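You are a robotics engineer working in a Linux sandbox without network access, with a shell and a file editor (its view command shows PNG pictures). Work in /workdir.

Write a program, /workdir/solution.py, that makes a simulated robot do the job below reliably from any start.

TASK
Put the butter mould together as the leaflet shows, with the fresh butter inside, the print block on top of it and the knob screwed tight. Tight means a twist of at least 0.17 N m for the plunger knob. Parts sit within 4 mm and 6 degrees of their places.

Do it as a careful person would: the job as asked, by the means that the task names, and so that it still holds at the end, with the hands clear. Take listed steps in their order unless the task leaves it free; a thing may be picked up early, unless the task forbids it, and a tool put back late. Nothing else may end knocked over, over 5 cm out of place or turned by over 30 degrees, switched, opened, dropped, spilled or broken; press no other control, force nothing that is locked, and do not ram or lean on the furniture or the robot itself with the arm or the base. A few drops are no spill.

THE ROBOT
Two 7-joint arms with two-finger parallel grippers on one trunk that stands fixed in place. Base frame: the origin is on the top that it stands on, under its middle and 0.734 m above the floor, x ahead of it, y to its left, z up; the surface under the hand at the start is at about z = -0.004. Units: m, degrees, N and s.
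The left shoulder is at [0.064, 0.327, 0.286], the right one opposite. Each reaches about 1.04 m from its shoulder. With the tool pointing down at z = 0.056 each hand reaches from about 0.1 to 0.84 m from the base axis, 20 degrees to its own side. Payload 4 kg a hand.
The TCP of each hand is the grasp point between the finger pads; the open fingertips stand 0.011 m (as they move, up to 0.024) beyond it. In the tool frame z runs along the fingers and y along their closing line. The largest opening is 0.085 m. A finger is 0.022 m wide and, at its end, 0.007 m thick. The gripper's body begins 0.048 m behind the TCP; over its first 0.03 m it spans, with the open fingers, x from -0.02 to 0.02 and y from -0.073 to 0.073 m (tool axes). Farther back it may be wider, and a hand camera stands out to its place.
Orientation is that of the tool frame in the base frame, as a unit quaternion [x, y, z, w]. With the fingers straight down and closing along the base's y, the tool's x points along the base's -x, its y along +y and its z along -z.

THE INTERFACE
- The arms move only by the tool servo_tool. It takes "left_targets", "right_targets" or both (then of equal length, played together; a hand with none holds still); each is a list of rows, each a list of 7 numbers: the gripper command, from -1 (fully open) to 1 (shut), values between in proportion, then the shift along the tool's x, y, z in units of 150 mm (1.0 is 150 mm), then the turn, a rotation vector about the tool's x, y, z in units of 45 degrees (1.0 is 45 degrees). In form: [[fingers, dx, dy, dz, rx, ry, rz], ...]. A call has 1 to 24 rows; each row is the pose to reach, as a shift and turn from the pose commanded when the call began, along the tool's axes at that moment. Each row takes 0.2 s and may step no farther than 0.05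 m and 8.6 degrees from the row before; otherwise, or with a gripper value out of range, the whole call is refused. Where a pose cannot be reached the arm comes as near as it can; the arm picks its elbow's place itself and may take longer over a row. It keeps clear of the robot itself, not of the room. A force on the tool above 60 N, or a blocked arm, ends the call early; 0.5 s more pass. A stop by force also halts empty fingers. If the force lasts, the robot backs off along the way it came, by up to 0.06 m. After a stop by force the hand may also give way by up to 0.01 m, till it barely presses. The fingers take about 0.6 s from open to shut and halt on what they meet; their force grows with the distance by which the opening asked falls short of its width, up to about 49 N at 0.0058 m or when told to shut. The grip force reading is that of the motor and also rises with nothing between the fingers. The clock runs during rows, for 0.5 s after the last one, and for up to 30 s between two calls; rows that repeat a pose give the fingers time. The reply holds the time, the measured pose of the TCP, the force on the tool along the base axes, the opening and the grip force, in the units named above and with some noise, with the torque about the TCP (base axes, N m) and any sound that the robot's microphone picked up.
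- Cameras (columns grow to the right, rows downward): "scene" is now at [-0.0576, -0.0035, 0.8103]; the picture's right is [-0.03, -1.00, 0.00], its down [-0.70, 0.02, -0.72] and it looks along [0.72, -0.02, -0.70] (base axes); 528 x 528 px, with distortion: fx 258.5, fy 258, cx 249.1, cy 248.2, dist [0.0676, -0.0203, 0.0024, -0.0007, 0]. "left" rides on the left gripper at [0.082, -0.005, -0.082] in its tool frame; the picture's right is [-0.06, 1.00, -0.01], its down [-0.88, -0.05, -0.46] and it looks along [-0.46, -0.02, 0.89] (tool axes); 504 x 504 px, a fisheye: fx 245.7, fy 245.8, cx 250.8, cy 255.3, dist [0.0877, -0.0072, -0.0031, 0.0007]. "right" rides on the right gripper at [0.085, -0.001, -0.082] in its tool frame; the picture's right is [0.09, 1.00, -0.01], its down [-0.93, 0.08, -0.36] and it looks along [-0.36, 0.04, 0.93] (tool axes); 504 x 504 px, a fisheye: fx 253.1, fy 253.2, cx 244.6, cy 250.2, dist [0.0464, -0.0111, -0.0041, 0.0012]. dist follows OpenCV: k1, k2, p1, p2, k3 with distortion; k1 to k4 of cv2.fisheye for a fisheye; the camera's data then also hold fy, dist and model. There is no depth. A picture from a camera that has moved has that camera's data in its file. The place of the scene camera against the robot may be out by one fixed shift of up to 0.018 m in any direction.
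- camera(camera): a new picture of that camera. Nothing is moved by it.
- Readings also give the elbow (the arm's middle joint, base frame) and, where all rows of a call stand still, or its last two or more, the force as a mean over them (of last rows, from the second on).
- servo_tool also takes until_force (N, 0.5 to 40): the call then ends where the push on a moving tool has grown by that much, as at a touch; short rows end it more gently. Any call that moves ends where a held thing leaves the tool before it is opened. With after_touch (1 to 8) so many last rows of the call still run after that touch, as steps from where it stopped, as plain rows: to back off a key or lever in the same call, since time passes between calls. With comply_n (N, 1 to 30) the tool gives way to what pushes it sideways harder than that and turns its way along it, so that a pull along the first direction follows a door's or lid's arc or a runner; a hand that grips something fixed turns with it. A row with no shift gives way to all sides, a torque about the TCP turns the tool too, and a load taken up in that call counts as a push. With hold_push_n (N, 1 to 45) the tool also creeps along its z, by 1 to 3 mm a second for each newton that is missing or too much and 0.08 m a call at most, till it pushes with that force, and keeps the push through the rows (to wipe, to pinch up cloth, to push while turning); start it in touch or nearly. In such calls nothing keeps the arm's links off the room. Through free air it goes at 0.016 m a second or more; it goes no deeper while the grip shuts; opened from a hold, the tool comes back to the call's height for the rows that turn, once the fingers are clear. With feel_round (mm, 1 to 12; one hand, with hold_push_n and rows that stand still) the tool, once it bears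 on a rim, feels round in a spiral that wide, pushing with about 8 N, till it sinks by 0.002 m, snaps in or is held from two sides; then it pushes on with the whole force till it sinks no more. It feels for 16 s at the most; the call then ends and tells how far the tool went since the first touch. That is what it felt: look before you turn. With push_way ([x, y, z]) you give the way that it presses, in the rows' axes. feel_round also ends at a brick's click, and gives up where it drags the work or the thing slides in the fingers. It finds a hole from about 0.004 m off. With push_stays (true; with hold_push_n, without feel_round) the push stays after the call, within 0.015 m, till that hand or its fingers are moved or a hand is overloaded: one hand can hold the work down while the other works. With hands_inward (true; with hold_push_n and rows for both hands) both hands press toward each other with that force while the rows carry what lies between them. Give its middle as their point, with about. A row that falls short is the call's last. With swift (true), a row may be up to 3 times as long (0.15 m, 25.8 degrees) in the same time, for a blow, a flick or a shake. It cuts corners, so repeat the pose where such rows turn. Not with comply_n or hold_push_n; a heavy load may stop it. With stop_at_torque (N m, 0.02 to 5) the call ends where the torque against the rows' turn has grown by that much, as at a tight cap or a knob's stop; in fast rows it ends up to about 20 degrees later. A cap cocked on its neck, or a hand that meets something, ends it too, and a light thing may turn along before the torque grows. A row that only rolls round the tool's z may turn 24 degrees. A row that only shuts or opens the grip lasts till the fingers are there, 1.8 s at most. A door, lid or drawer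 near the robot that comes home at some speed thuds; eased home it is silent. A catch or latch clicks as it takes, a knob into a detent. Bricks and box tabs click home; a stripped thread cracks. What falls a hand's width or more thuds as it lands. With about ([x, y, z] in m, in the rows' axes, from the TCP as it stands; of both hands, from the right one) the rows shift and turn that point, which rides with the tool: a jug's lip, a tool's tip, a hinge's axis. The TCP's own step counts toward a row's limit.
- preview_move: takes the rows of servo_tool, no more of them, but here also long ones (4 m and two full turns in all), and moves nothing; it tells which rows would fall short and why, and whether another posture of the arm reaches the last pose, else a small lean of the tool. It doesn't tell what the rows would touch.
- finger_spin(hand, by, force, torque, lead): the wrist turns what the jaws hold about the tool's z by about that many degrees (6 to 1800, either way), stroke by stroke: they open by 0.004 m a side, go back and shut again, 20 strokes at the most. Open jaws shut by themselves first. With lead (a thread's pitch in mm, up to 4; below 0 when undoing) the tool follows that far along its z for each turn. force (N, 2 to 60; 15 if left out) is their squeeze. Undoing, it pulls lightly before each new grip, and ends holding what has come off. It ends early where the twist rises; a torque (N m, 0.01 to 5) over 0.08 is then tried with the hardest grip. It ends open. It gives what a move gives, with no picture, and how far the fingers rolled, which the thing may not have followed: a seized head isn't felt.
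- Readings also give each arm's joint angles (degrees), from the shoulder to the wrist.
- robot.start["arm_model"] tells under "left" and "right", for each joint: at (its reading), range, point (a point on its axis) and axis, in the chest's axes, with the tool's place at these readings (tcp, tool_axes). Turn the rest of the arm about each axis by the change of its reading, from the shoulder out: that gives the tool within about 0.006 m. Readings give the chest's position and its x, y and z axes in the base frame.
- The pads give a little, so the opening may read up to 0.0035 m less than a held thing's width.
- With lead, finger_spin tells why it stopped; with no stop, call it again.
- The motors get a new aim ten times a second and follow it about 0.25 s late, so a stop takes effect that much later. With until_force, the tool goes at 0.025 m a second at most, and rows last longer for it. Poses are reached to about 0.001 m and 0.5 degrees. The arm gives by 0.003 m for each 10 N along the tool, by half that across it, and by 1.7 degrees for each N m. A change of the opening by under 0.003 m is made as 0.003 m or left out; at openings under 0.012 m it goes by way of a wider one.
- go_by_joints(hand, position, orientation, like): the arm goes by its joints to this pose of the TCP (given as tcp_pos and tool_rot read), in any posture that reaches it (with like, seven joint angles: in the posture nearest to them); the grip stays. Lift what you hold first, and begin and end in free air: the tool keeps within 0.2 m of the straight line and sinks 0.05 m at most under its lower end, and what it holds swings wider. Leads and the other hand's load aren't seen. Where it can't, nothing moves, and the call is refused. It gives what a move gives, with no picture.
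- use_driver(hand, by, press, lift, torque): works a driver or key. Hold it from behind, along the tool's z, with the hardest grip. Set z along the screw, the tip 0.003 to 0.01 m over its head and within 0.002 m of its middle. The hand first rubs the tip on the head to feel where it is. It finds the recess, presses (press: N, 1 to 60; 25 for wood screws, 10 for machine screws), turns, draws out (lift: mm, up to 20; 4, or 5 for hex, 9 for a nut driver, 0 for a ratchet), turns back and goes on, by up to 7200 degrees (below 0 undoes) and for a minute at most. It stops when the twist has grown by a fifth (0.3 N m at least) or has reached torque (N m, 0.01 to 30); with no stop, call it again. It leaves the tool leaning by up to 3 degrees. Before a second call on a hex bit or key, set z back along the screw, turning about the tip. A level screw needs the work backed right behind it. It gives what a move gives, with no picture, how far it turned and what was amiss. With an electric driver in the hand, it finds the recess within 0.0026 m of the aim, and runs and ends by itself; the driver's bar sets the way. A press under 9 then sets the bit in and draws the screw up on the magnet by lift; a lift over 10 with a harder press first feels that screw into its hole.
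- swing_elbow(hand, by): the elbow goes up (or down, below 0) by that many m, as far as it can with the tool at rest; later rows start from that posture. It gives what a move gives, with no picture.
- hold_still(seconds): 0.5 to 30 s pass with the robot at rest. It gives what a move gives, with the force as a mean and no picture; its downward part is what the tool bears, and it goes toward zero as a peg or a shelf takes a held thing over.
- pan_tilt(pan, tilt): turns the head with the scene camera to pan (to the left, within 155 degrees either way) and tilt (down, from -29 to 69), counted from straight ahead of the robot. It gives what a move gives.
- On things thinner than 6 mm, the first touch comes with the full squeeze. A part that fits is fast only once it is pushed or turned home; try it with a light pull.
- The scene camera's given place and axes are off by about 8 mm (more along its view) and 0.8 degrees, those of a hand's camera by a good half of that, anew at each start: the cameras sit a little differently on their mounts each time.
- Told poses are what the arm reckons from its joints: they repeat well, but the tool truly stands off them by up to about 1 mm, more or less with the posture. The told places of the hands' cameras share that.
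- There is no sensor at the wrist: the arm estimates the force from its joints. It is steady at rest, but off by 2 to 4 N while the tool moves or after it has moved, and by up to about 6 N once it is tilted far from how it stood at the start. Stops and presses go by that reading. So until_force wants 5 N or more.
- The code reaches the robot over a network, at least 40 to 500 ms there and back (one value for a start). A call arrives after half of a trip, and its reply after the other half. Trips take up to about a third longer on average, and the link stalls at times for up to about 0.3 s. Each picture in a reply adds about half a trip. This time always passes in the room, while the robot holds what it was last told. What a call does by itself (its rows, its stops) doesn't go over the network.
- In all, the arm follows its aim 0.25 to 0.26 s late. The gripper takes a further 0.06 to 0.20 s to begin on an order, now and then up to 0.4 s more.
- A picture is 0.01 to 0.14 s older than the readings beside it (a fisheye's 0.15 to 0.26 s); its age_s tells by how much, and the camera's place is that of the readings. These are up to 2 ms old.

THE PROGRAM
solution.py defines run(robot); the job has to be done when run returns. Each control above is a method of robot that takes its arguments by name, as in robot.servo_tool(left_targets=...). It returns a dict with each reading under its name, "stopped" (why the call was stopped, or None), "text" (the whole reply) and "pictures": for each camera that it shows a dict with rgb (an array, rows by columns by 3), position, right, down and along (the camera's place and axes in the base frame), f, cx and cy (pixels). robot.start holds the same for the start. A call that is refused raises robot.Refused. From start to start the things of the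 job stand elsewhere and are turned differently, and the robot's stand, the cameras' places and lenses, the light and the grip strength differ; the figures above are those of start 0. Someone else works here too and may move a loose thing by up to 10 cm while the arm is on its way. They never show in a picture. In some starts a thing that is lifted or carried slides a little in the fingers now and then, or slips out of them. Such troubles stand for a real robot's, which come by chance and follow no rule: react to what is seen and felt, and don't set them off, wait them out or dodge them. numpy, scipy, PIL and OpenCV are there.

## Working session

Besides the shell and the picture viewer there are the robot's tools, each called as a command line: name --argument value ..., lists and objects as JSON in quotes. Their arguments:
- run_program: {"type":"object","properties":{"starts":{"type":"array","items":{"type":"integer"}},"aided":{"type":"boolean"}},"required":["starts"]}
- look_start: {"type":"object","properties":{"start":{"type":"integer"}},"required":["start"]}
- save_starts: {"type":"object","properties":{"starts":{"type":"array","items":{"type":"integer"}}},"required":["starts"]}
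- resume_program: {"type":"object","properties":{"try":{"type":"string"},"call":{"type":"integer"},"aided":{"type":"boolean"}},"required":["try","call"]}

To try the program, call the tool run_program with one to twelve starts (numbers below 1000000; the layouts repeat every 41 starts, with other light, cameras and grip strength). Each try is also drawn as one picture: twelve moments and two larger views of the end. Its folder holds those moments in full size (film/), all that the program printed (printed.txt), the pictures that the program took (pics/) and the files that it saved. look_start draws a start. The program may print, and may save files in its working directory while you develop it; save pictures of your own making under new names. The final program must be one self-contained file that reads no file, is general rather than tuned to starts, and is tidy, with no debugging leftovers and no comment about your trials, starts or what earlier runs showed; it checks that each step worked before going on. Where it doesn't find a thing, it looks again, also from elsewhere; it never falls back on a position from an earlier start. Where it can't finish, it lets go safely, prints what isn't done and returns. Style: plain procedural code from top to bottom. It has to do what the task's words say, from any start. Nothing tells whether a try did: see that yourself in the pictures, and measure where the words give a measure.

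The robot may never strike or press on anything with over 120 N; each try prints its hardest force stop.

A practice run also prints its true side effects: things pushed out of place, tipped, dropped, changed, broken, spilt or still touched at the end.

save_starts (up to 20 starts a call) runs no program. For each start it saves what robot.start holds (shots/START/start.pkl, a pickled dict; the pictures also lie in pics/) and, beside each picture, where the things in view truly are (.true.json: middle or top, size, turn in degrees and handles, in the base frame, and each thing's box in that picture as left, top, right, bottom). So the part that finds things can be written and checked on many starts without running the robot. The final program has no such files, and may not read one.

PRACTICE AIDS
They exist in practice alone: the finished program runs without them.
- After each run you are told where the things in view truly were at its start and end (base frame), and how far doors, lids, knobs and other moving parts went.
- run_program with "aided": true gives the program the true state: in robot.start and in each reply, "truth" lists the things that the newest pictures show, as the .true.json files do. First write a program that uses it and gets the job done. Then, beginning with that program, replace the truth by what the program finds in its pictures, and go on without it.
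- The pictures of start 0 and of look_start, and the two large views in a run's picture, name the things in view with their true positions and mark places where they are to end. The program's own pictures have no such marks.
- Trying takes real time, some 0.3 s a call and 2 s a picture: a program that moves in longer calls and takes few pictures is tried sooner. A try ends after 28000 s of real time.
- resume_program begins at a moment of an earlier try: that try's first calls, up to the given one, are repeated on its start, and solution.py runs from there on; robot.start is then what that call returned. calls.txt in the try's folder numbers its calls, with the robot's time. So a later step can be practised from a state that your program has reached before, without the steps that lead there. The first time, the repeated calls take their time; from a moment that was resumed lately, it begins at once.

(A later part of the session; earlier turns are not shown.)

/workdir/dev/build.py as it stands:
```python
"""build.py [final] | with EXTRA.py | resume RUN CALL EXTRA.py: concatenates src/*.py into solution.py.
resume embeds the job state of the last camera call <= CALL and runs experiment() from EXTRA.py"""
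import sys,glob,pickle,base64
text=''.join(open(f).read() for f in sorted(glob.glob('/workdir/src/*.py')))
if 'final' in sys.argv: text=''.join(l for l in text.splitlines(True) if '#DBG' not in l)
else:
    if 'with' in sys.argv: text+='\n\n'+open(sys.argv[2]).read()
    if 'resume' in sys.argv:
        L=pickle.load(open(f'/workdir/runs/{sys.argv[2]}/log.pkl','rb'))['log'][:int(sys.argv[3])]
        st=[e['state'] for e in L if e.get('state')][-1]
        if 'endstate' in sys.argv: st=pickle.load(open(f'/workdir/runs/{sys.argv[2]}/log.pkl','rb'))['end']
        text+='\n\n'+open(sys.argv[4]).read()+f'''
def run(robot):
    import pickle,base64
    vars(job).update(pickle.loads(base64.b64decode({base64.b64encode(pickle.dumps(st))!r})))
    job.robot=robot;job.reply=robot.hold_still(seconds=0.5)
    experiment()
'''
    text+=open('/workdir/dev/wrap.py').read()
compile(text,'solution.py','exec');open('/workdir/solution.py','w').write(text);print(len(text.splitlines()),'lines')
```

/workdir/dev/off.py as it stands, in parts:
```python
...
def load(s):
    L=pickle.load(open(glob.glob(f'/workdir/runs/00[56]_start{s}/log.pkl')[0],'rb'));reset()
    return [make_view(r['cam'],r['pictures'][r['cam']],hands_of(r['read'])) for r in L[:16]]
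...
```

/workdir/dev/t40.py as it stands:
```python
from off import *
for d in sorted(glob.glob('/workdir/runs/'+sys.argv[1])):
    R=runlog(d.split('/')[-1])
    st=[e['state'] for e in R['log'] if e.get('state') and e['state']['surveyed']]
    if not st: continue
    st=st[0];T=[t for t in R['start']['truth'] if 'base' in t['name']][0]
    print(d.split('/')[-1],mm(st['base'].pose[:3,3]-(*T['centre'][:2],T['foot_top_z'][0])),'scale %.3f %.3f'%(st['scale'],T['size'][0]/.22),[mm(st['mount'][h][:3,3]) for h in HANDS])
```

View /workdir/runs/045_start20486/film.png

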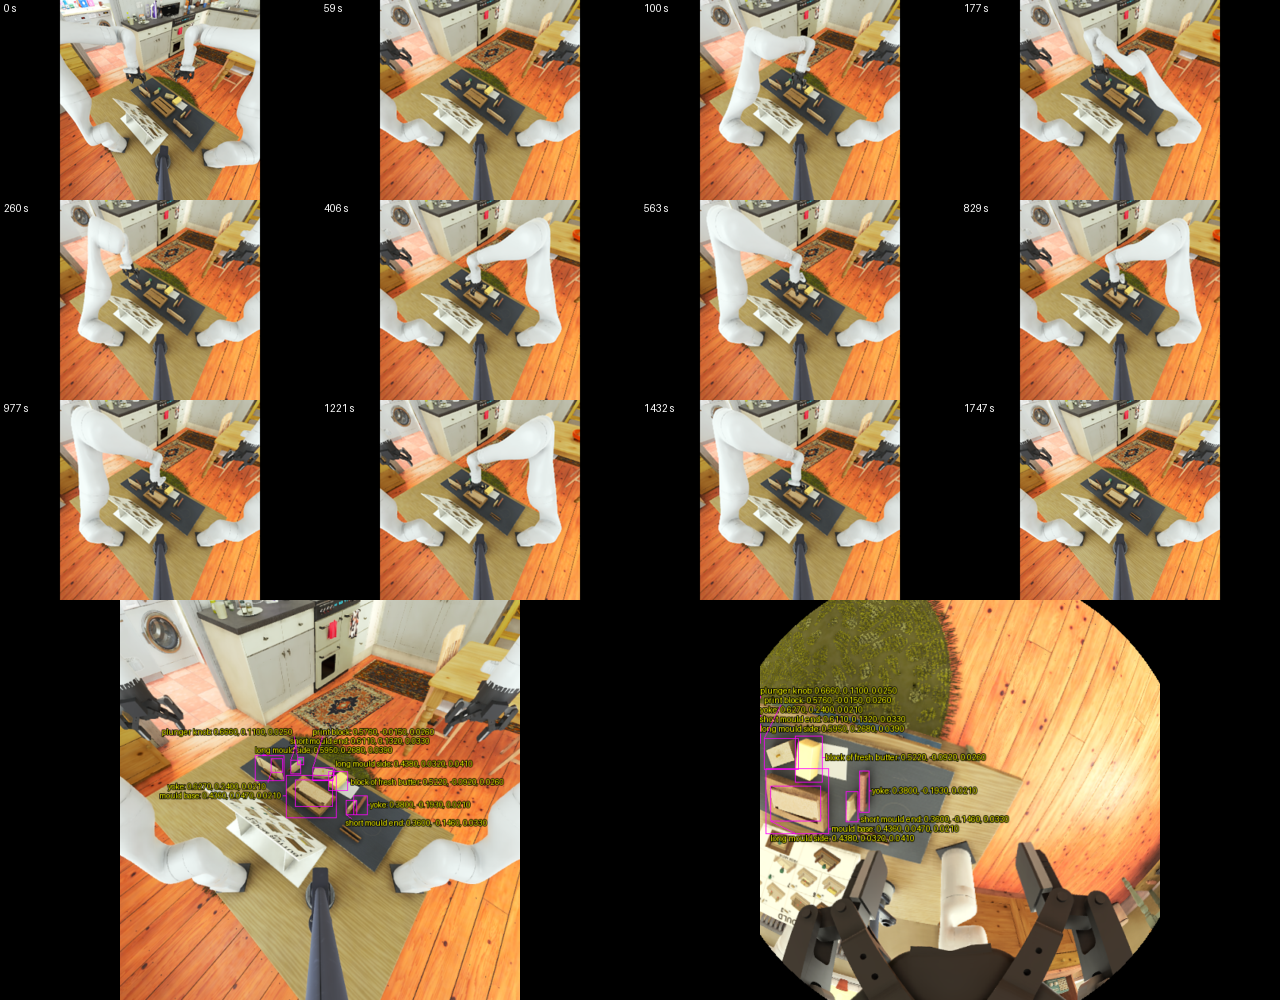

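```bash
cd /workdir && cp solution.py dev/final_v1.py && ls runs/045_start68 runs/045_start68/pics | head -20; ls runs/045_start20486/pics | wc -l; sed -n 120,160p runs/045_start68/calls.txt | cut -c1-200
```

```text
runs/045_start68:
calls.txt
film
film.png
pics
printed.txt
solution.py

runs/045_start68/pics:
000_left.json
000_left.png
000_right.json
000_right.png
000_scene.json
000_scene.png
009_right.json
009_right.png
010_left.json
010_left.png
011_scene.json
366
120 234.3 s servo_tool
121 236.4 s servo_tool
122 237.4 s servo_tool
123 239.0 s servo_tool
124 240.2 s servo_tool
125 241.2 s hold_still
126 241.3 s camera
127 241.4 s camera
128 242.8 s servo_tool
129 251.3 s go_by_joints
130 253.9 s go_by_joints
131 254.9 s hold_still
132 255.0 s camera
133 256.2 s servo_tool
134 257.3 s hold_still
135 257.4 s camera
136 258.7 s servo_tool
137 261.0 s servo_tool
138 262.1 s servo_tool
139 263.3 s servo_tool
140 264.5 s servo_tool
141 266.2 s servo_tool
142 268.2 s go_by_joints
143 269.3 s hold_still
144 269.3 s camera
145 269.4 s camera
146 273.2 s servo_tool
147 274.0 s servo_tool
148 275.1 s hold_still
149 275.1 s camera
150 275.2 s camera
151 277.1 s servo_tool
152 278.0 s servo_tool
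153 279.6 s servo_tool
154 281.0 s servo_tool
155 284.4 s go_by_joints
156 288.0 s go_by_joints
157 289.0 s hold_still
158 289.1 s camera
159 294.4 s go_by_joints
160 295.5 s hold_still
```

```bash
cd /workdir && python3 dev/build.py
```

```text
1858 lines
```

run_program --starts '[68,20486,75,5311,69,314159,1001,2002,3003,4004,5005,6006]' --aided true

```text
start 68: the simulator could not run this start; take another

start 20486: the simulator could not run this start; take another

start 75: the simulator could not run this start; take another

start 5311: the simulator could not run this start; take another

start 69: the simulator could not run this start; take another

start 314159: the simulator could not run this start; take another

start 1001: the simulator could not run this start; take another

start 2002: the simulator could not run this start; take another

start 3003: the simulator could not run this start; take another

start 4004: the simulator could not run this start; take another

start 5005: the simulator could not run this start; take another

start 6006: the simulator could not run this start; take another
```

```bash
cd /workdir && df -h /workdir /tmp | cat && du -sh runs && ls runs | tail -14 && python3 -c "
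exec(open('solution.py').read(),{});print('loads')"; free -g | head -2
```

```text
Filesystem      Size  Used Avail Use% Mounted on
/dev/vda        252G  9.0G   73G  12% /
/dev/vda        252G  9.0G   73G  12% /
7.5G	runs
045_start80
045_start808017
046_start1001
046_start2002
046_start20486
046_start3003
046_start314159
046_start4004
046_start5005
046_start5311
046_start6006
046_start68
046_start69
046_start75
loads
               total        used        free      shared  buff/cache   available
Mem:               3           0           3           0           0           3
```

```bash
cd /workdir && ls -la runs/046_start68 runs/046_start1001; cat runs/046_start68/printed.txt 2>/dev/null | tail
```

```text
runs/046_start1001:
total 124
drwxr-xr-x   4 agent agent  4096 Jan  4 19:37 .
drwxr-xr-x 196 agent agent  4096 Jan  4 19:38 ..
drwxr-xr-x   2 agent agent 20480 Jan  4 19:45 .link
drwxr-xr-x   2 agent agent  4096 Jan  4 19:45 pics
-rw-r--r--   1 agent agent     0 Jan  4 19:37 printed.txt
-rw-r--r--   1 agent agent 90475 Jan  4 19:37 solution.py

runs/046_start68:
total 124
drwxr-xr-x   4 agent agent  4096 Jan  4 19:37 .
drwxr-xr-x 196 agent agent  4096 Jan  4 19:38 ..
drwxr-xr-x   2 agent agent 16384 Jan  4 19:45 .link
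drwxr-xr-x   2 agent agent  4096 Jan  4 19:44 pics
-rw-r--r--   1 agent agent    44 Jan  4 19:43 printed.txt
-rw-r--r--   1 agent agent 90475 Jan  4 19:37 solution.py
Setback: the side doesn't sit in its place.
```

run_program --starts '[68,20486,75,7007]' --aided true

```text
start 68: the program ran to its end; ended at 1482 s after 710 calls; force stops 0; side effects: none; picture: runs/047_start68/film.png
truly, at the start (base frame, m): mould base middle [0.436, 0.047, 0.021], turned 50.0 degrees; long mould side middle [0.236, -0.133, 0.039], turned 50.0 degrees; short mould end middle [0.36, -0.145, 0.033], turned 50.0 degrees; yoke middle [0.38, -0.193, 0.021], turned -124.0 degrees; long mould side middle [0.594, 0.266, 0.039], turned 53.0 degrees; short mould end middle [0.61, 0.132, 0.033], turned -133.0 degrees; yoke middle [0.627, 0.24, 0.021], turned 124.0 degrees; block of fresh butter middle [0.522, -0.092, 0.026], turned -44.0 degrees; print block middle [0.576, -0.015, 0.026], turned 77.0 degrees; plunger knob middle [0.666, 0.11, 0.025], turned -124.0 degrees; butter mould leaflet middle [0.225, 0.197, 0.127], turned 54.0 degrees; black work board middle [0.481, 0.009, 0.006], turned 50.0 degrees
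truly, at the end (base frame, m): mould base middle [0.437, 0.046, 0.021], turned 50.0 degrees; long mould side middle [0.461, 0.025, 0.056], turned 50.0 degrees; short mould end middle [0.472, 0.088, 0.062], turned 50.0 degrees; yoke middle [0.389, -0.01, 0.082], turned -130.0 degrees; long mould side middle [0.412, 0.067, 0.056], turned -130.0 degrees; short mould end middle [0.402, 0.004, 0.062], turned -131.0 degrees; yoke middle [0.483, 0.103, 0.082], turned 50.0 degrees; print block middle [0.436, 0.046, 0.095], turned 51.0 degrees; plunger knob middle [0.436, 0.046, 0.121], turned -32.0 degrees
Setback: the side slipped out of the fingers.
Setback: the side slipped out of the fingers.
Setback: the side slipped out of the fingers.
Setback: the end is not where it was.
Setback: the end slipped out of the fingers.
Setback: the yoke slipped out of the fingers.
The mould is together and the knob is tight.
cpu 128 calls 710

start 20486: the program ran to its end; ended at 1717 s after 672 calls; force stops 0; side effects: none; picture: runs/047_start20486/film.png
truly, at the start (base frame, m): mould base middle [0.436, 0.047, 0.021], turned 50.0 degrees; long mould side middle [0.236, -0.133, 0.039], turned 50.0 degrees; short mould end middle [0.36, -0.146, 0.033], turned 50.0 degrees; yoke middle [0.38, -0.193, 0.021], turned -124.0 degrees; long mould side middle [0.594, 0.266, 0.039], turned 53.0 degrees; short mould end middle [0.611, 0.132, 0.033], turned -134.0 degrees; yoke middle [0.627, 0.24, 0.021], turned 124.0 degrees; block of fresh butter middle [0.522, -0.092, 0.026], turned -44.0 degrees; print block middle [0.576, -0.015, 0.026], turned 77.0 degrees; plunger knob middle [0.666, 0.11, 0.025], turned -124.0 degrees; black work board middle [0.481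, 0.009, 0.006], turned 50.0 degrees; butter mould leaflet middle [0.225, 0.197, 0.127], turned 54.0 degrees
truly, at the end (base frame, m): mould base middle [0.436, 0.047, 0.021], turned 50.0 degrees; long mould side middle [0.236, -0.133, 0.039], turned 50.0 degrees; short mould end middle [0.36, -0.146, 0.033], turned 50.0 degrees; yoke middle [0.38, -0.193, 0.021], turned -124.0 degrees; long mould side middle [0.596, 0.268, 0.039], turned 53.0 degrees; short mould end middle [0.611, 0.132, 0.033], turned -134.0 degrees; yoke middle [0.627, 0.24, 0.021], turned 124.0 degrees; block of fresh butter middle [0.522, -0.092, 0.026], turned -44.0 degrees; print block middle [0.576, -0.015, 0.026], turned 77.0 degrees; plunger knob middle [0.666, 0.11, 0.025], turned -124.0 degrees
Setback: the fingers missed the side.
Setback: the fingers missed the side.
Setback: the fingers missed the side.
Setback: the fingers missed the side.
Setback: the fingers missed the side.
Setback: the fingers missed the side.
Setback: the fingers missed the side.
Setback: the fingers missed the side.
Setback: the fingers missed the side.
Setback: the fingers missed the side.
Not done: side not in its place, side not in its place, end not in its place, end not in its place, yoke not in its place, yoke not in its place, butter not in its place, print block not in its place, knob not in its place, knob not tight.
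cpu 198 calls 672

start 75: the program ran to its end; ended at 1218 s after 595 calls; force stops 0; side effects: none; picture: runs/047_start75/film.png
truly, at the start (base frame, m): mould base middle [0.423, -0.007, 0.024], turned 43.0 degrees; long mould side middle [0.205, -0.16, 0.041], turned 43.0 degrees; short mould end middle [0.325, -0.187, 0.035], turned -137.0 degrees; yoke middle [0.199, -0.254, 0.024], turned 169.0 degrees; long mould side middle [0.587, 0.202, 0.041], turned 43.0 degrees; short mould end middle [0.608, 0.081, 0.035], turned -137.0 degrees; yoke middle [0.704, 0.2, 0.024], turned -134.0 degrees; block of fresh butter middle [0.456, -0.226, 0.028], turned -42.0 degrees; print block middle [0.389, -0.292, 0.028], turned -176.0 degrees; plunger knob middle [0.656, 0.079, 0.027], turned 144.0 degrees; butter mould leaflet middle [0.254, 0.159, 0.13], turned 44.0 degrees; black work board middle [0.463, -0.05, 0.009], turned 43.0 degrees
truly, at the end (base frame, m): mould base middle [0.424, -0.008, 0.024], turned 43.0 degrees; long mould side middle [0.402, 0.016, 0.059], turned -137.0 degrees; short mould end middle [0.385, -0.045, 0.065], turned -138.0 degrees; yoke middle [0.477, 0.042, 0.084], turned -137.0 degrees; long mould side middle [0.446, -0.032, 0.059], turned 43.0 degrees; short mould end middle [0.464, 0.029, 0.065], turned -138.0 degrees; yoke middle [0.371, -0.058, 0.084], turned -137.0 degrees; print block middle [0.424, -0.008, 0.097], turned -136.0 degrees; plunger knob middle [0.424, -0.008, 0.123], turned -56.0 degrees
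Setback: the butter slipped out of the fingers.
Setback: the butter slipped out of the fingers.
Setback: the butter slipped out of the fingers.
Setback: the butter slipped out of the fingers.
Setback: the butter slipped out of the fingers.
The mould is together and the knob is tight.
cpu 78 calls 595

start 7007: the program ran to its end; ended at 495 s after 226 calls; force stops 0; side effects: none; picture: runs/047_start7007/film.png
truly, at the start (base frame, m): mould base middle [0.417, 0.081, 0.02], turned 49.0 degrees; long mould side middle [0.224, -0.084, 0.036], turned 49.0 degrees; short mould end middle [0.34, -0.099, 0.031], turned 49.0 degrees; yoke middle [0.305, -0.249, 0.02], turned -60.0 degrees; long mould side middle [0.554, 0.294, 0.036], turned 49.0 degrees; short mould end middle [0.584, 0.181, 0.031], turned -131.0 degrees; yoke middle [0.67, 0.177, 0.02], turned 8.0 degrees; block of fresh butter middle [0.577, 0.029, 0.024], turned -20.0 degrees; print block middle [0.412, -0.166, 0.024], turned -153.0 degrees; plunger knob middle [0.645, 0.097, 0.023], turned 133.0 degrees; butter mould leaflet middle [0.257, 0.283, 0.127], turned 58.0 degrees; black work board middle [0.459, 0.044, 0.006], turned 49.0 degrees
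truly, at the end (base frame, m): mould base middle [0.417, 0.081, 0.02], turned 49.0 degrees; long mould side middle [0.541, -0.015, 0.011], turned -15.0 degrees; short mould end middle [0.34, -0.099, 0.031], turned 49.0 degrees; yoke middle [0.305, -0.249, 0.02], turned -60.0 degrees; long mould side middle [0.554, 0.294, 0.036], turned 49.0 degrees; short mould end middle [0.584, 0.181, 0.031], turned -131.0 degrees; yoke middle [0.67, 0.177, 0.02], turned 8.0 degrees; block of fresh butter middle [0.576, 0.035, 0.024], turned -14.0 degrees; print block middle [0.412, -0.166, 0.024], turned -153.0 degrees; plunger knob middle [0.645, 0.097, 0.023], turned 133.0 degrees; butter mould leaflet middle [0.257, 0.283, 0.127], turned 58.0 degrees
Setback: the side slipped out of the fingers.
Setback: it found no way there; nothing moved.
Setback: it found no way there; nothing moved.
Setback: it found no way there; nothing moved.
Setback: it found no way there; nothing moved.
Setback: it found no way there; nothing moved.
Setback: it found no way there; nothing moved.
Setback: it found no way there; nothing moved.
Setback: it found no way there; nothing moved.
Setback: it found no way there; nothing moved.
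Setback: it found no way there; nothing moved.
Not done: side not in its place, side not in its place, end not in its place, end not in its place, yoke not in its place, yoke not in its place, butter not in its place, print block not in its place, knob not in its place, knob not tight.
cpu 64 calls 226
```

```bash
cd /workdir && grep -v "camera" runs/047_start20486/log.txt | sed -n 1,90p | cut -c1-260; cd dev; python3 t40.py '047_*'
```

```text
1 t1.7 servo r  p[534.3, -93.8, 380.4] F[0.7, -0.7, -0.2] w85.1 g0.1
2 t3.9 servo l  p[475.2, 263.6, 380.6] F[-0.4, -0.4, -3.5] w85.1 g0.1
3 t12.1 go_by r  p[420.1, -439.9, 380.0] F[-1.0, 0.0, 0.1] w85.1 g0.2 q[-15, 8, 3, 84, 0, 88, 0]
4 t20.5 go_by l  p[419.9, 479.9, 380.2] F[0.3, -1.6, -2.2] w85.1 g0.0 q[-24, 10, -2, 82, 0, 88, -1]
5 pan_tilt [0, 58]
    board [483.8, 2.7, 7.0] 49.5 leaflet [302.4, 140.6, -0.6] 54.02
10 t31.7 go_by r  p[464.8, -112.1, 241.6] F[1.8, -0.9, 0.3] w85.1 g0.1 q[28, 24, 0, 89, 0, 68, -68]
13 t35.9 go_by r  p[314.9, -288.1, 241.9] F[1.7, 0.0, 1.4] w85.1 g0.1 q[14, -2, 5, 122, 0, 60, -49]
16 t46.1 go_by r  p[388.6, -47.4, 242.2] F[-1.2, -2.4, 0.9] w85.1 g0.1 q[41, 20, 1, 94, 0, 66, 99]
19 t50.4 go_by r  p[238.7, -222.7, 241.6] F[1.5, -0.3, 0.2] w85.1 g0.1 q[33, -9, 2, 128, 0, 62, 109]
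22 t58.8 go_by r  p[419.9, -440.4, 380.0] F[0.8, 0.2, -0.5] w85.1 g0.1 q[-14, 8, 4, 84, -1, 88, 1]
23 t62.5 go_by l  p[719.4, 218.5, 241.7] F[0.2, -1.3, -2.5] w85.1 g0.0 q[9, 58, -2, 24, 2, 98, 30]
26 t66.5 go_by l  p[593.8, 39.1, 242.7] F[-0.3, -1.6, -2.8] w85.1 g0.1 q[28, 44, 0, 52, 0, 84, 12]
29 t77.1 go_by l  p[668.1, 279.3, 242.0] F[0.2, 0.0, -1.6] w85.1 g0.0 q[6, 45, 3, 51, -2, 84, -143]
32 t81.1 go_by l  p[518.2, 104.4, 242.1] F[0.8, 0.5, -3.2] w85.1 g0.0 q[28, 30, 3, 78, -2, 72, -164]
35 t87.0 go_by l  p[465.8, 23.9, 133.7] F[-2.0, -2.5, -0.1] w85.1 g0.0 q[56, 50, 37, 71, -24, 82, -159]
38 t94.7 go_by l  p[455.6, 68.2, 169.4] F[-3.5, -0.4, -0.3] w85.1 g0.0 q[22, 34, 1, 89, -22, 65, -60]
41 t100.6 go_by l  p[458.9, 29.1, 169.3] F[-3.7, -0.1, -2.5] w85.1 g0.0 q[37, 48, -1, 63, 2, 89, 2]
44 t108.1 go_by l  p[450.4, 63.2, 151.4] F[-1.2, -0.9, -1.8] w85.1 g0.1 q[32, 31, -3, 95, 2, 54, 94]
47 t111.0 servo l  p[450.6, 62.3, 190.0] F[-1.7, -1.3, -2.1] w85.1 g0.0
48 t116.8 go_by l  p[419.8, 480.5, 380.1] F[0.7, -1.2, -0.9] w85.1 g0.1 q[-20, 10, 4, 82, -1, 88, 1]
49 t123.5 go_by r  p[465.1, 23.4, 133.3] F[1.5, -1.3, 0.4] w85.1 g0.0 q[31, 43, -3, 78, -13, 64, 112]
52 t131.7 go_by r  p[424.2, 32.0, 152.2] F[1.2, -1.2, -0.1] w85.1 g0.0 q[45, 36, 0, 86, 0, 58, 5]
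55 t137.9 go_by r  p[458.7, 29.1, 169.3] F[0.5, -0.1, -2.5] w85.1 g0.1 q[31, 42, 0, 75, -20, 71, -64]
58 t145.2 go_by r  p[419.8, 26.7, 169.3] F[0.3, 1.3, 0.6] w85.1 g0.0 q[57, 24, 19, 109, -22, 30, -154]
    base [435.1, 46.9, 6.9] 50.33 0.9642 0.983
    board [480.4, 9.2, 6.9] 50.36 leaflet [302.5, 140.5, -0.2] 54.04
    identify 0 [('side', (0.8), [235.3, -132.4, 39.7]), ('side', (0.68), [235.3, -132.4, 39.7]), ('end', (0.85), [358.7, -145.4, 33.9]), ('end', (0.83), [609.5, 132.5, 33.6]), ('end', (0.41), [360.2, 218.6, 27.0]), ('print block', (0.81), [574.6, -14.5, 21.6])
    identify 0 [('yoke', (0.84), [378.7, -192.6, 21.0]), ('yoke', (0.83), [625.7, 240.1, 20.7]), ('yoke', (0.54), [346.1, 225.3, 1.7]), ('knob', (0.95), [664.5, 110.2, 24.8])]
    identify 0.005898 []
    identify 0.005898 []
    identify 0.0118 []
    identify 0.0118 []
61 t167.8 go_by r  p[539.3, 168.0, 130.3] F[0.6, 0.9, 1.3] w85.1 g0.0 q[46, 64, -1, 31, 1, 85, -46]
62 t169.4 servo r  p[539.2, 168.0, 130.5] F[0.6, 0.9, 1.4] w0.0 g56.3
63 t171.5 servo r  p[541.4, 169.6, 51.2] F[-0.5, -4.8, 13.4] w0.0 g56.2
64 t173.3 servo r {'until_force': 7} p[541.2, 169.7, 51.2] F[0.7, -0.2, 1.8] w0.0 g56.8 ["stopped in row 5 (right hand): the force on the tool changed by as much as was asked; the commanded pose now lies on the row's line, as far along as the tool got"]
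    felt 20.9 [0.7, -0.2, 1.8] [160.0, 56.0, 0.0]
65 t175.7 servo r  p[536.7, 166.3, 189.4] F[1.0, -1.8, -0.7] w0.0 g56.9
66 t177.3 servo r  p[536.7, 166.4, 189.3] F[1.0, -1.8, -0.9] w85.1 g0.1
    survey scale 0.9831 [('base', [435.1, 46.9, 42.6], (50.4), (0.94)), ('side', [235.4, -132.6, 60.3], (50.4), (0.76)), ('end', [358.9, -145.4, 54.4], (140.3), (0.84)), ('end', [609.9, 132.5, 54.4], (136.4), (0.84)), ('yoke', [378.9, -192.8, 42.6], (145.7), (
67 t180.7 go_by r  p[505.8, -22.2, 220.1] F[1.7, -1.6, 0.4] w85.1 g0.0 q[35, 35, 1, 73, 0, 71, -85]
70 t187.7 go_by r  p[512.0, 34.1, 220.0] F[1.8, -2.5, 0.5] w85.1 g0.0 q[38, 41, -1, 63, 1, 76, 0]
73 t194.8 go_by r  p[455.6, 40.4, 219.9] F[1.2, -1.5, 0.4] w85.1 g0.1 q[43, 35, 0, 73, 0, 71, 86]
76 t201.4 go_by r  p[449.0, -16.0, 220.6] F[-0.6, -0.7, -0.5] w85.1 g0.1 q[17, 35, -37, 82, 21, 70, 162]
    seek side [480.4, 9.2, 27.8]
79 t220.9 go_by r  p[420.7, -439.8, 380.3] F[0.9, 0.3, 0.8] w85.1 g0.0 q[-13, 9, 4, 84, -1, 88, 1]
80 t226.2 go_by l  p[686.4, 222.9, 220.2] F[-2.5, 0.2, -1.4] w85.1 g0.1 q[9, 50, -2, 45, 1, 85, 86]
83 t233.3 go_by l  p[730.9, 259.8, 219.9] F[-3.0, -0.8, -0.6] w85.1 g0.0 q[6, 59, 1, 26, -1, 95, 0]
86 t240.4 go_by l  p[695.3, 303.0, 220.0] F[-1.3, 0.0, -1.7] w85.1 g0.1 q[2, 50, 0, 45, 0, 85, -86]
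89 t247.1 go_by l  p[651.3, 267.1, 219.9] F[-0.8, 0.0, -1.1] w85.1 g0.0 q[21, 45, 35, 59, -24, 82, -166]
    seek side [690.9, 263.3, 27.8] 0.72[0.595 0.268 0.061] 0.72[0.595 0.268 0.061] 0.72[0.595 0.268 0.061]
92 t259.6 go_by l  p[604.5, 267.0, 138.9] F[0.0, 0.2, -1.9] w85.1 g0.1 q[26, 44, 36, 80, -27, 64, -160]
95 t267.4 go_by l  p[588.8, 260.5, 138.2] F[-0.8, -0.8, -2.0] w85.1 g0.1 q[8, 39, 1, 82, -1, 59, -61]
98 t276.2 go_by l  p[590.5, 278.0, 138.6] F[0.0, -1.1, -2.4] w85.1 g0.1 q[4, 39, -1, 82, 1, 58, 60]
    examine side [595.0, 268.4, 61.0] 0.81(0) 0.68(0) 0.43(179) 0.47(179)
    examined side 0.8108 [595.0, 268.4, 60.1] 0.0989
    sits ('side', 0, -33, 18, 0) [135.0, 242.2, -17.7] d[272.6, 50.6, -17.7] r[0.0, 0.0, 3.1]
    sits ('side', 0, 33, 18, 180) [185.0, 200.8, -17.7] d[-272.6, 14.3, -17.7] r[-0.0, -0.0, -176.9]
101 t280.0 servo l  p[590.7, 278.0, 190.6] F[-0.8, 0.1, -3.6] w85.1 g0.0
102 t287.2 go_by l  p[460.2, 256.4, 254.5] F[-0.6, 0.9, -2.8] w85.1 g0.1 q[-13, 20, 0, 102, -34, 70, -62]
    pick side right cost 0.55 [235.4, -132.6, 60.3] d[0.0, -0.0, 65.9] r[-180.0, 0.0, 0.0] 0.03481
103 t290.9 go_by r  p[235.0, -132.7, 190.1] F[2.1, -1.3, 0.0] w85.1 g0.1 q[42, 4, -7, 127, 1, 49, 1]
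    track side *0.78 d[-0.0, 0.1, 0.0] r[-0.0, 0.0, -0.1] | 0.79 
106 t293.9 servo r  p[235.6, -132.5, 133.8] F[-0.2, -1.9, -0.8] w85.1 g0.1
    track side *0.81 d[0.1, -0.3, 0.0] r[-0.0, 0.0, -0.1] | 0.79 
109 t297.3 servo r  p[235.1, -132.8, 123.6] F[0.9, -1.0, 1.6] w34.7 g0.1
110 t299.7 servo r {'until_force': 8} p[235.7, -133.0, 93.3] F[1.3, -0.4, 0.3] w34.7 g0.0
111 t300.9 servo r  p[235.7, -133.0, 93.4] F[1.3, -0.5, 0.3] w13.7 g0.1
112 t306.8 servo r  p[235.6, -132.8, 95.4] F[-0.4, -1.2, 4.5] w7.6 g0.7
    grip side 10.8 7.6 0.7
113 t308.0 servo r  p[235.6, -132.8, 94.1] F[0.4, -0.2, 0.3] w12.3 g0.1
114 t309.8 servo r  p[236.1, -132.5, 95.5] F[1.1, -0.7, 3.9] w5.9 g0.1
    grip side 10.8 5.9 0.1
    TROUBLE the fingers missed the side
115 t311.0 servo r  p[235.1, -132.3, 93.3] F[0.1, -2.5, 0.0] w14.8 g0.0
116 t312.7 servo r  p[235.5, -132.9, 134.6] F[-0.5, -0.5, -1.2] w14.8 g0.1
117 t314.5 servo r  p[235.4, -133.0, 134.2] F[-0.5, -0.5, -1.2] w85.1 g0.0
118 t315.9 servo r  p[235.2, -132.7, 189.8] F[0.9, -1.0, 0.4] w85.1 g0.0
119 t320.0 go_by l  p[420.2, 479.7, 380.9] F[-1.2, 0.2, -2.0] w85.1 g0.0 q[-23, 10, 0, 82, 0, 88, 0]
120 t326.8 go_by r  p[195.8, -128.3, 219.9] F[0.4, 0.2, 1.9] w85.1 g0.0 q[46, -2, -10, 126, 0, 56, 119]
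123 t334.0 go_by r  p[239.7, -93.0, 220.0] F[-1.1, -0.5, 1.0] w85.1 g0.1 q[45, 5, -8, 119, 1, 56, 31]
126 t340.7 go_by r  p[275.1, -137.1, 219.6] F[1.4, 0.1, -0.5] w85.1 g0.0 q[43, 4, 1, 120, 0, 56, -47]
129 t348.0 go_by r  p[231.1, -172.5, 220.1] F[1.6, 0.4, -0.6] w85.1 g0.0 q[41, -4, -1, 128, 0, 56, -138]
    seek side [235.6, -132.6, 60.3] 0.97[ 0.235 -0.132  0.06 ] 0.87[ 0.235 -0.132  0.06 ] 0.87[ 0.235 -0.132  0.06 ]
132 t360.5 go_by r  p[234.4, -122.3, 138.2] F[-0.3, -0.6, -0.6] w85.1 g0.0 q[49, 11, 0, 132, 0, 37, -133]
135 t369.3 go_by r  p[227.6, -138.1, 137.7] F[1.4, -0.7, 0.8] w85.1 g0.0 q[46, 10, -3, 134, 1, 36, -14]
138 t378.2 go_by r  p[244.2, -136.7, 137.8] F[0.6, -0.3, 1.3] w85.1 g0.0 q[47, 11, 0, 133, 0, 36, 110]
    examine side [235.5, -132.5, 60.4] 0.92(0) 0.74(0) 0.49(179) 0.55(179)
    examined side 0.9184 [235.8, -132.5, 60.2] 0.1452
047_start20486 [-0.9, -0.1, 21.9] scale 0.983 0.982 [[4.6, 5.4, -22.1], [-2.7, 11.5, -20.6]]
047_start68 [-0.3, -0.3, 0.3] scale 0.983 0.982 [[-1.9, 3.6, 2.1], [4.8, 1.7, 4.2]]
047_start7007 [-0.2, -0.3, 0.4] scale 0.927 0.927 [[-1.3, 1.0, 14.8], [4.2, -1.1, -7.6]]
047_start75 [-0.7, -0.2, 0.7] scale 0.974 0.973 [[2.3, -0.1, 10.7], [-9.4, 3.0, 1.3]]
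```

```bash
cd /workdir && grep -v "camera" runs/047_start7007/log.txt | sed -n 44,125p | cut -c1-220
```

```text
68 t171.5 go_by r  p[223.9, -83.4, 189.8] F[0.2, -1.6, -1.3] w85.3 g0.1 q[53, 8, -4, 123, 1, 49, -8]
    track side *0.89 d[-0.0, -0.3, 0.0] r[0.0, -0.0, -0.1] | 0.89 
71 t174.0 servo r  p[224.5, -83.8, 109.4] F[0.4, -1.8, 0.3] w85.3 g0.0
    track side *0.96 d[-0.2, -0.2, 0.0] r[0.0, -0.0, 0.0] | 0.96 
74 t176.7 servo r  p[224.5, -84.0, 100.1] F[-0.2, -1.4, 0.7] w33.5 g0.1
75 t178.9 servo r {'until_force': 8} p[224.2, -84.3, 70.2] F[0.3, -2.1, 1.0] w33.5 g0.0
76 t180.1 servo r  p[224.1, -84.3, 70.2] F[0.3, -2.0, 1.0] w13.6 g0.0
77 t181.3 servo r  p[224.2, -84.3, 70.2] F[0.6, -2.1, 1.0] w10.5 g23.0
    grip side 10.2 10.5 23
78 t182.5 servo r  p[224.3, -84.1, 90.0] F[0.7, -2.5, -1.7] w9.9 g23.0
79 t184.3 servo r  p[224.1, -83.7, 190.1] F[-0.4, -0.7, -2.9] w9.9 g22.7
80 t186.0 go_by r  p[280.5, -33.4, 199.0] F[-0.6, -2.2, -2.4] w8.1 g0.1 q[52, 16, -2, 110, 1, 55, -5] ['heard: thud', 'stopped (right hand): the held thing left the tool; the commanded pose is now the measured one']
    TROUBLE the side slipped out of the fingers
81 t187.0 servo r  p[279.2, -33.7, 199.1] F[-0.1, -2.5, -2.3] w16.7 g0.1
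82 t188.4 servo r  p[279.2, -33.7, 199.0] F[-0.2, -2.3, -2.3] w85.3 g0.1
83 t191.9 go_by l  p[420.2, 480.0, 380.1] F[2.2, 0.9, -0.8] w85.3 g0.1 q[-23, 10, 0, 81, 0, 88, 0]
84 t199.0 go_by r  p[241.1, -32.6, 219.6] F[0.1, -1.8, -1.5] w85.3 g0.1 q[58, 11, 0, 111, 0, 57, 121]
87 t205.6 go_by r  p[281.1, 6.9, 219.8] F[0.7, -1.8, -0.5] w85.3 g0.0 q[57, 18, 0, 102, 0, 60, 33]
90 t211.8 go_by r  p[320.8, -34.1, 220.2] F[-1.9, 1.1, 0.0] w85.3 g0.0 q[49, 17, 1, 103, 0, 60, -49]
93 t218.3 go_by r  p[280.6, -73.5, 220.1] F[-0.2, 0.1, -0.8] w85.3 g0.1 q[51, 10, 2, 113, 0, 57, -139]
    seek side [280.8, -33.2, 165.8] 0.63[ 0.244 -0.018  0.02 ] 0.60[ 0.245 -0.018  0.023] 0.60[ 0.245 -0.018  0.02 ]
96 t231.1 go_by r  p[241.1, -8.2, 115.1] F[1.1, -3.1, 0.1] w85.3 g0.1 q[61, 24, 1, 117, -1, 39, -132]
99 t239.2 go_by r  p[237.7, -24.7, 114.6] F[0.3, -0.1, -0.7] w85.3 g0.1 q[59, 23, -1, 120, 1, 37, -13]
102 t247.3 go_by r  p[254.5, -20.1, 114.8] F[-1.7, -2.4, -0.5] w85.3 g0.0 q[55, 24, -4, 118, 2, 38, 107]
    examine side [244.4, -17.7, 20.0] 0.58(78) 0.46(77) 0.48(104) 0.62(104)
    examined side 0.6258 [244.8, -18.3, 19.5] 104.2
105 t250.2 servo r  p[254.0, -20.4, 190.4] F[0.4, -1.4, -1.2] w85.3 g0.0
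106 t252.5 go_by r  p[419.7, 51.9, 220.3] F[-2.0, -1.7, -1.0] w85.3 g0.0 q[45, 33, -3, 77, 2, 70, 121]
109 t259.1 go_by r  p[466.4, 83.4, 220.2] F[-0.2, -1.9, -0.4] w85.3 g0.0 q[45, 41, 0, 63, 0, 76, 34]
112 t265.3 go_by r  p[498.4, 36.5, 220.4] F[-1.4, -1.4, -1.2] w85.3 g0.0 q[40, 39, 1, 66, -1, 75, -50]
115 t271.9 go_by r  p[451.1, 4.6, 220.3] F[-1.6, -0.6, 0.3] w85.3 g0.1 q[41, 32, 2, 80, -1, 69, -140]
    seek side [458.7, 44.1, 6.3] 0.59[ 0.244 -0.017  0.019] 0.59[ 0.245 -0.018  0.019] 0.46[ 0.244 -0.017  0.02 ]
118 t283.7 go_by r  p[240.5, -7.7, 115.1] F[0.5, -1.4, 0.5] w85.3 g0.1 q[61, 24, 0, 117, 0, 39, -133]
121 t291.8 go_by r  p[237.3, -24.2, 115.0] F[-1.0, -1.9, -1.4] w85.3 g0.0 q[59, 23, -1, 120, 1, 38, -14]
124 t299.9 go_by r  p[253.7, -19.8, 114.7] F[-0.8, -1.3, -1.7] w85.3 g0.0 q[55, 24, -3, 118, 2, 38, 108]
    examine side [244.1, -17.3, 19.0] 0.58(78) 0.45(77) 0.46(104) 0.60(104)
    examined side 0.6042 [244.7, -18.2, 19.5] 104.2
127 t302.8 servo r  p[254.2, -20.1, 189.9] F[-1.4, -0.8, -2.4] w85.3 g0.1
128 t309.1 go_by r  p[419.7, -440.2, 380.4] F[0.5, -0.7, -0.6] w85.3 g0.1 q[-16, 8, 1, 84, 0, 88, 0]
129 t316.1 go_by l  p[654.1, 326.5, 219.9] F[1.0, 1.6, -0.8] w85.3 g0.1 q[1, 43, 2, 59, -2, 78, -122]
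132 t322.6 go_by l  p[709.9, 314.3, 219.7] F[0.9, 2.6, -0.2] w85.3 g0.1 q[1, 53, -2, 39, 2, 88, -35]
135 t328.9 go_by l  p[697.6, 258.9, 220.3] F[1.9, 1.0, 0.2] w85.3 g0.0 q[6, 51, -1, 43, 1, 86, 51]
138 t335.4 go_by l  p[641.6, 271.1, 220.1] F[2.0, 0.5, 0.6] w85.3 g0.1 q[5, 41, -2, 62, 1, 77, 141]
    seek side [675.7, 292.7, 6.3]
141 t353.3 go_by l  p[419.9, 480.0, 380.5] F[3.3, 0.8, 0.7] w85.3 g0.1 q[-22, 10, 2, 82, 0, 88, 0]
142 t359.9 go_by r  p[204.5, -191.1, 220.0] F[1.2, -1.3, -0.9] w85.3 g0.1 q[40, -8, -3, 132, 0, 57, 117]
145 t366.3 go_by r  p[255.0, -166.6, 220.0] F[-0.5, -1.6, -0.2] w85.3 g0.0 q[36, -1, -4, 125, 0, 56, 31]
148 t372.2 go_by r  p[279.8, -218.4, 219.5] F[-0.7, -0.2, -0.4] w85.3 g0.0 q[27, -2, 0, 126, 0, 56, -46]
151 t378.9 go_by r  p[227.8, -241.7, 220.2] F[-0.2, -1.7, -1.3] w85.3 g0.1 q[27, -10, -1, 133, 0, 57, -137]
    seek side [241.6, -204.4, 6.3] 0.65[ 0.245 -0.019  0.02 ] 0.65[ 0.244 -0.018  0.02 ] 0.60[ 0.245 -0.019  0.023]
154 t391.6 go_by r  p[241.4, -8.3, 114.6] F[0.0, -2.3, 0.4] w85.3 g0.1 q[60, 24, 0, 117, 1, 39, -134]
157 t399.6 go_by r  p[238.4, -25.5, 114.8] F[0.5, -1.2, 0.4] w85.3 g0.1 q[59, 23, 0, 120, 0, 37, -13]
160 t407.7 go_by r  p[254.9, -20.8, 115.3] F[0.1, -1.3, -0.9] w85.3 g0.0 q[56, 24, -2, 118, 2, 38, 108]
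    examine side [245.1, -18.7, 19.5] 0.63(104) 0.48(104) 0.46(77) 0.59(78)
    examined side 0.6295 [244.7, -18.2, 19.3] 104.3
    sits ('side', 0, -33, 18, 0) [-195.1, -78.7, -34.4] d[-188.1, 65.4, 3.8] r[-104.3, 0.8, -0.5]
    sits ('side', 0, 33, 18, 180) [-149.0, -119.0, -34.4] d[188.1, -4.3, 3.8] r[-1.1, -141.8, 110.2]
    pick side right cost 2.98 [244.7, -18.2, 19.3] d[0.0, -17.9, 30.6] r[-90.0, -0.0, 0.0] 0.085
163 t418.0 go_by r  p[241.7, -15.6, 190.4] F[-0.9, -1.1, -0.9] w85.3 g0.1 q[70, 19, -1, 109, 16, 59, -32]
    track side *0.67 d[0.1, -0.0, 0.1] r[0.0, -0.0, -0.0] | 0.67 
166 t420.8 servo r  p[234.4, -8.8, 75.1] F[-0.6, -1.3, -0.6] w85.3 g0.1
    track side *0.61 d[-0.4, 0.0, -0.0] r[0.0, 0.1, 0.0] | 0.61 
169 t423.0 servo r  p[235.5, -10.7, 65.7] F[-2.1, -0.6, 1.7] w85.3 g0.1
170 t425.2 servo r {'until_force': 8} p[241.5, -15.4, 36.9] F[-0.9, -1.2, 2.4] w85.3 g0.1
171 t426.8 servo r  p[241.4, -15.5, 36.7] F[-1.0, -1.0, 1.8] w64.5 g0.2
172 t428.0 servo r  p[241.3, -15.4, 36.8] F[-1.0, -1.1, 2.3] w61.1 g18.5
    grip side 61.2 61.1 18.5
173 t429.2 servo r  p[241.5, -15.6, 57.1] F[-0.8, -2.4, -2.4] w61.1 g18.8
174 t431.2 servo r  p[241.4, -15.1, 190.3] F[-0.5, -0.8, -0.5] w61.1 g18.9
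    handover side cost 3.00 d[50.0, 0.0, 63.6] r[0.0, 180.0, 0.0]
175 t435.7 go_by r  p[535.1, -18.1, 244.2] F[0.5, -1.5, -1.7] w61.1 g18.8 q[10, 32, -2, 92, -53, 58, 19]
176 t444.8 go_by l  p[584.5, 74.3, 311.9] F[1.9, 1.4, 0.2] w85.3 g0.0 q[15, 34, 19, 77, -56, 80, -163]
    track side *0.91 d[0.3, 0.5, -0.0] r[-0.0, 0.0, -0.2] | 0.91 
180 t448.9 servo l  p[585.2, 42.8, 279.8] F[2.4, 2.1, 0.1] w24.8 g0.2
    track side *0.90 d[-0.1, -0.1, -0.0] r[-0.0, 0.0, -0.1] | 0.90 
184 t453.8 servo l {'until_force': 8} p[585.0, 17.9, 255.1] F[3.8, 0.4, 0.3] w24.8 g0.1
185 t454.8 servo l  p[585.0, 17.8, 254.9] F[3.8, 0.5, 0.3] w13.6 g0.1
186 t456.0 servo l  p[585.1, 18.3, 254.4] F[3.4, 0.5, 1.1] w9.9 g23.3
    grip side 10.2 9.9 23.3
187 t457.0 servo r  p[534.8, -17.9, 244.7] F[1.2, -1.0, -1.6] w70.4 g0.0
188 t459.2 servo r  p[535.0, -67.8, 294.5] F[1.6, -1.9, -1.8] w70.4 g0.0
189 t460.2 servo r  p[535.0, -67.6, 294.2] F[1.5, -2.1, -1.8] w85.3 g0.0
```

```bash
cd /workdir && grep -v "camera" runs/047_start7007/log.txt | sed -n 126,175p | cut -c1-200; python3 - <<'EOF'
import pickle
R=pickle.load(open('/workdir/runs/047_start7007/log.pkl','rb'))
for e in R['log'][188:194]: print(e['name'],{k:v for k,v in e['kw'].items() if 'targets' not in k},e.get('refused'))
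print(R['log'][188]['reply']['text'])
EOF
```

```text
190 t463.5 go_by r  p[420.0, -440.4, 380.0] F[0.9, -0.4, -1.4] w85.3 g0.1 q[-14, 8, 4, 84, 0, 88, 1]
191 go_by_joints REFUSED it found no way there; nothing moved
192 go_by_joints REFUSED it found no way there; nothing moved
193 go_by_joints REFUSED it found no way there; nothing moved
    TROUBLE it found no way there; nothing moved
194 go_by_joints REFUSED it found no way there; nothing moved
195 go_by_joints REFUSED it found no way there; nothing moved
196 go_by_joints REFUSED it found no way there; nothing moved
    TROUBLE it found no way there; nothing moved
197 go_by_joints REFUSED it found no way there; nothing moved
198 go_by_joints REFUSED it found no way there; nothing moved
199 go_by_joints REFUSED it found no way there; nothing moved
    TROUBLE it found no way there; nothing moved
200 go_by_joints REFUSED it found no way there; nothing moved
201 go_by_joints REFUSED it found no way there; nothing moved
202 go_by_joints REFUSED it found no way there; nothing moved
    TROUBLE it found no way there; nothing moved
203 go_by_joints REFUSED it found no way there; nothing moved
204 go_by_joints REFUSED it found no way there; nothing moved
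205 go_by_joints REFUSED it found no way there; nothing moved
    TROUBLE it found no way there; nothing moved
206 go_by_joints REFUSED it found no way there; nothing moved
207 go_by_joints REFUSED it found no way there; nothing moved
208 go_by_joints REFUSED it found no way there; nothing moved
    TROUBLE it found no way there; nothing moved
209 go_by_joints REFUSED it found no way there; nothing moved
210 go_by_joints REFUSED it found no way there; nothing moved
211 go_by_joints REFUSED it found no way there; nothing moved
    TROUBLE it found no way there; nothing moved
212 go_by_joints REFUSED it found no way there; nothing moved
213 go_by_joints REFUSED it found no way there; nothing moved
214 go_by_joints REFUSED it found no way there; nothing moved
    TROUBLE it found no way there; nothing moved
215 go_by_joints REFUSED it found no way there; nothing moved
216 go_by_joints REFUSED it found no way there; nothing moved
217 go_by_joints REFUSED it found no way there; nothing moved
    TROUBLE it found no way there; nothing moved
218 go_by_joints REFUSED it found no way there; nothing moved
219 go_by_joints REFUSED it found no way there; nothing moved
220 go_by_joints REFUSED it found no way there; nothing moved
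221 t481.6 servo l {'until_force': 8} p[585.2, 18.7, 66.8] F[2.5, 0.1, 1.9] w10.5 g22.9 ["stopped in row 7 (left hand): the force on the tool changed by as much as was asked; the commanded pose now li
222 t482.6 servo l  p[585.5, 17.9, 69.2] F[3.1, 2.0, 4.1] w19.2 g0.0
223 t484.0 servo l  p[585.4, 46.6, 94.9] F[2.4, -0.4, -0.9] w19.5 g0.1
224 t485.4 servo l  p[585.3, 46.8, 94.9] F[2.4, -0.4, -1.0] w85.3 g0.0
225 t487.0 servo l  p[584.9, 46.6, 189.8] F[1.4, 0.6, 1.4] w85.3 g0.1
226 t495.3 go_by l  p[419.8, 480.1, 380.3] F[0.4, 1.9, 0.6] w85.3 g0.0 q[-20, 10, 4, 82, -1, 88, 1]
servo_tool {} None
go_by_joints {'hand': 'right', 'position': [0.42, -0.44, 0.38], 'like': [-17.136274503575983, 8.5648246050274, -0.0, 83.69755884843526, 1.608219701330997e-15, 87.73761654653735, 0.13627450357599566], 'orientation': [0.9890158633619168, -0.14780941112961055, -6.055975556860638e-17, -9.050716111186636e-18]} None
go_by_joints {'hand': 'left', 'position': [0.472610572165386, 0.0980270439897255, 0.2544], 'like': [29.406155374569785, 24.726977679966385, 0.0, 84.61937038964038, 0.27007296419089954, 70.6008288228078, 101.66820512870943], 'orientation': [-0.41338986234958, 0.9105512977137891, 0.0009386740218930846, 0.0020675660595715845]} it found no way there; nothing moved
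go_by_joints {'hand': 'left', 'position': [0.5852, 0.018100000000000005, 0.38], 'like': [0.4494427779150094, 24.896274830526625, -18.0, 79.03806521804611, -36.81427250372125, 57.329503829116476, 164.88626570323981], 'orientation': [-0.11852876463706036, 0.9156425991450614, -0.38056929469691225, 0.05212076858972386]} it found no way there; nothing moved
go_by_joints {'hand': 'left', 'position': [0.5852, 0.018100000000000005, 0.38], 'like': [0.4494427779150094, 24.896274830526625, -18.0, 79.03806521804611, -36.81427250372125, 57.329503829116476, 164.88626570323981], 'orientation': [-0.11852876463706036, 0.9156425991450614, -0.38056929469691225, 0.05212076858972386]} it found no way there; nothing moved
go_by_joints {'hand': 'left', 'position': [0.6683380112799063, 0.2991451382692674, 0.19], 'like': [2.891441734934556, 46.49274929637204, 0.0, 57.5007446626529, 0.1658379846866846, 76.21092570654952, 38.19835475561236], 'orientation': [0.9362730675591834, -0.35126569286832404, -0.002125931705156752, -0.000797741460689009]} it found no way there; nothing moved
clock: 460.2
left_tcp_pos: [0.5852, 0.0182, 0.2544]
left_tool_rot: [0.002, 0.923, -0.384, 0.002]
left_wrist_force: [3.5, 0.2, 1.3]
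left_mean force: [3.51, 0.23, 1.28]
left_torque: [0.2, 0.42, -0.39]
left_gripper_width: 0.0099
left_finger_force: 23.1
left_joint angles: [19.4, 37.7, 16.4, 81.2, -60.1, 70.3, -160.2]
left_elbow: [0.306, 0.25, 0.6178]
right_tcp_pos: [0.535, -0.0676, 0.2942]
right_tool_rot: [0.925, 0.0, 0.0, -0.381]
right_wrist_force: [1.5, -2.1, -1.8]
right_mean force: [1.62, -1.98, -1.81]
right_torque: [0.18, 0.29, 0.07]
right_gripper_width: 0.0853
right_finger_force: 0.0
right_joint angles: [5.0, 28.0, -0.3, 89.2, -49.3, 67.5, 16.6]
right_elbow: [0.257, -0.318, 0.6569]
right joints allow a turn about the tool's z of: [200.0, -240.0]
chest position: [-0.0002, -0.0002, 0.2857]
chest axes: [[1.0, 0.0, 0.0], [0.0, 1.0, 0.0], [0.0, 0.0, 1.0]]
head pan, tilt: [-0.1, 58.0]
```

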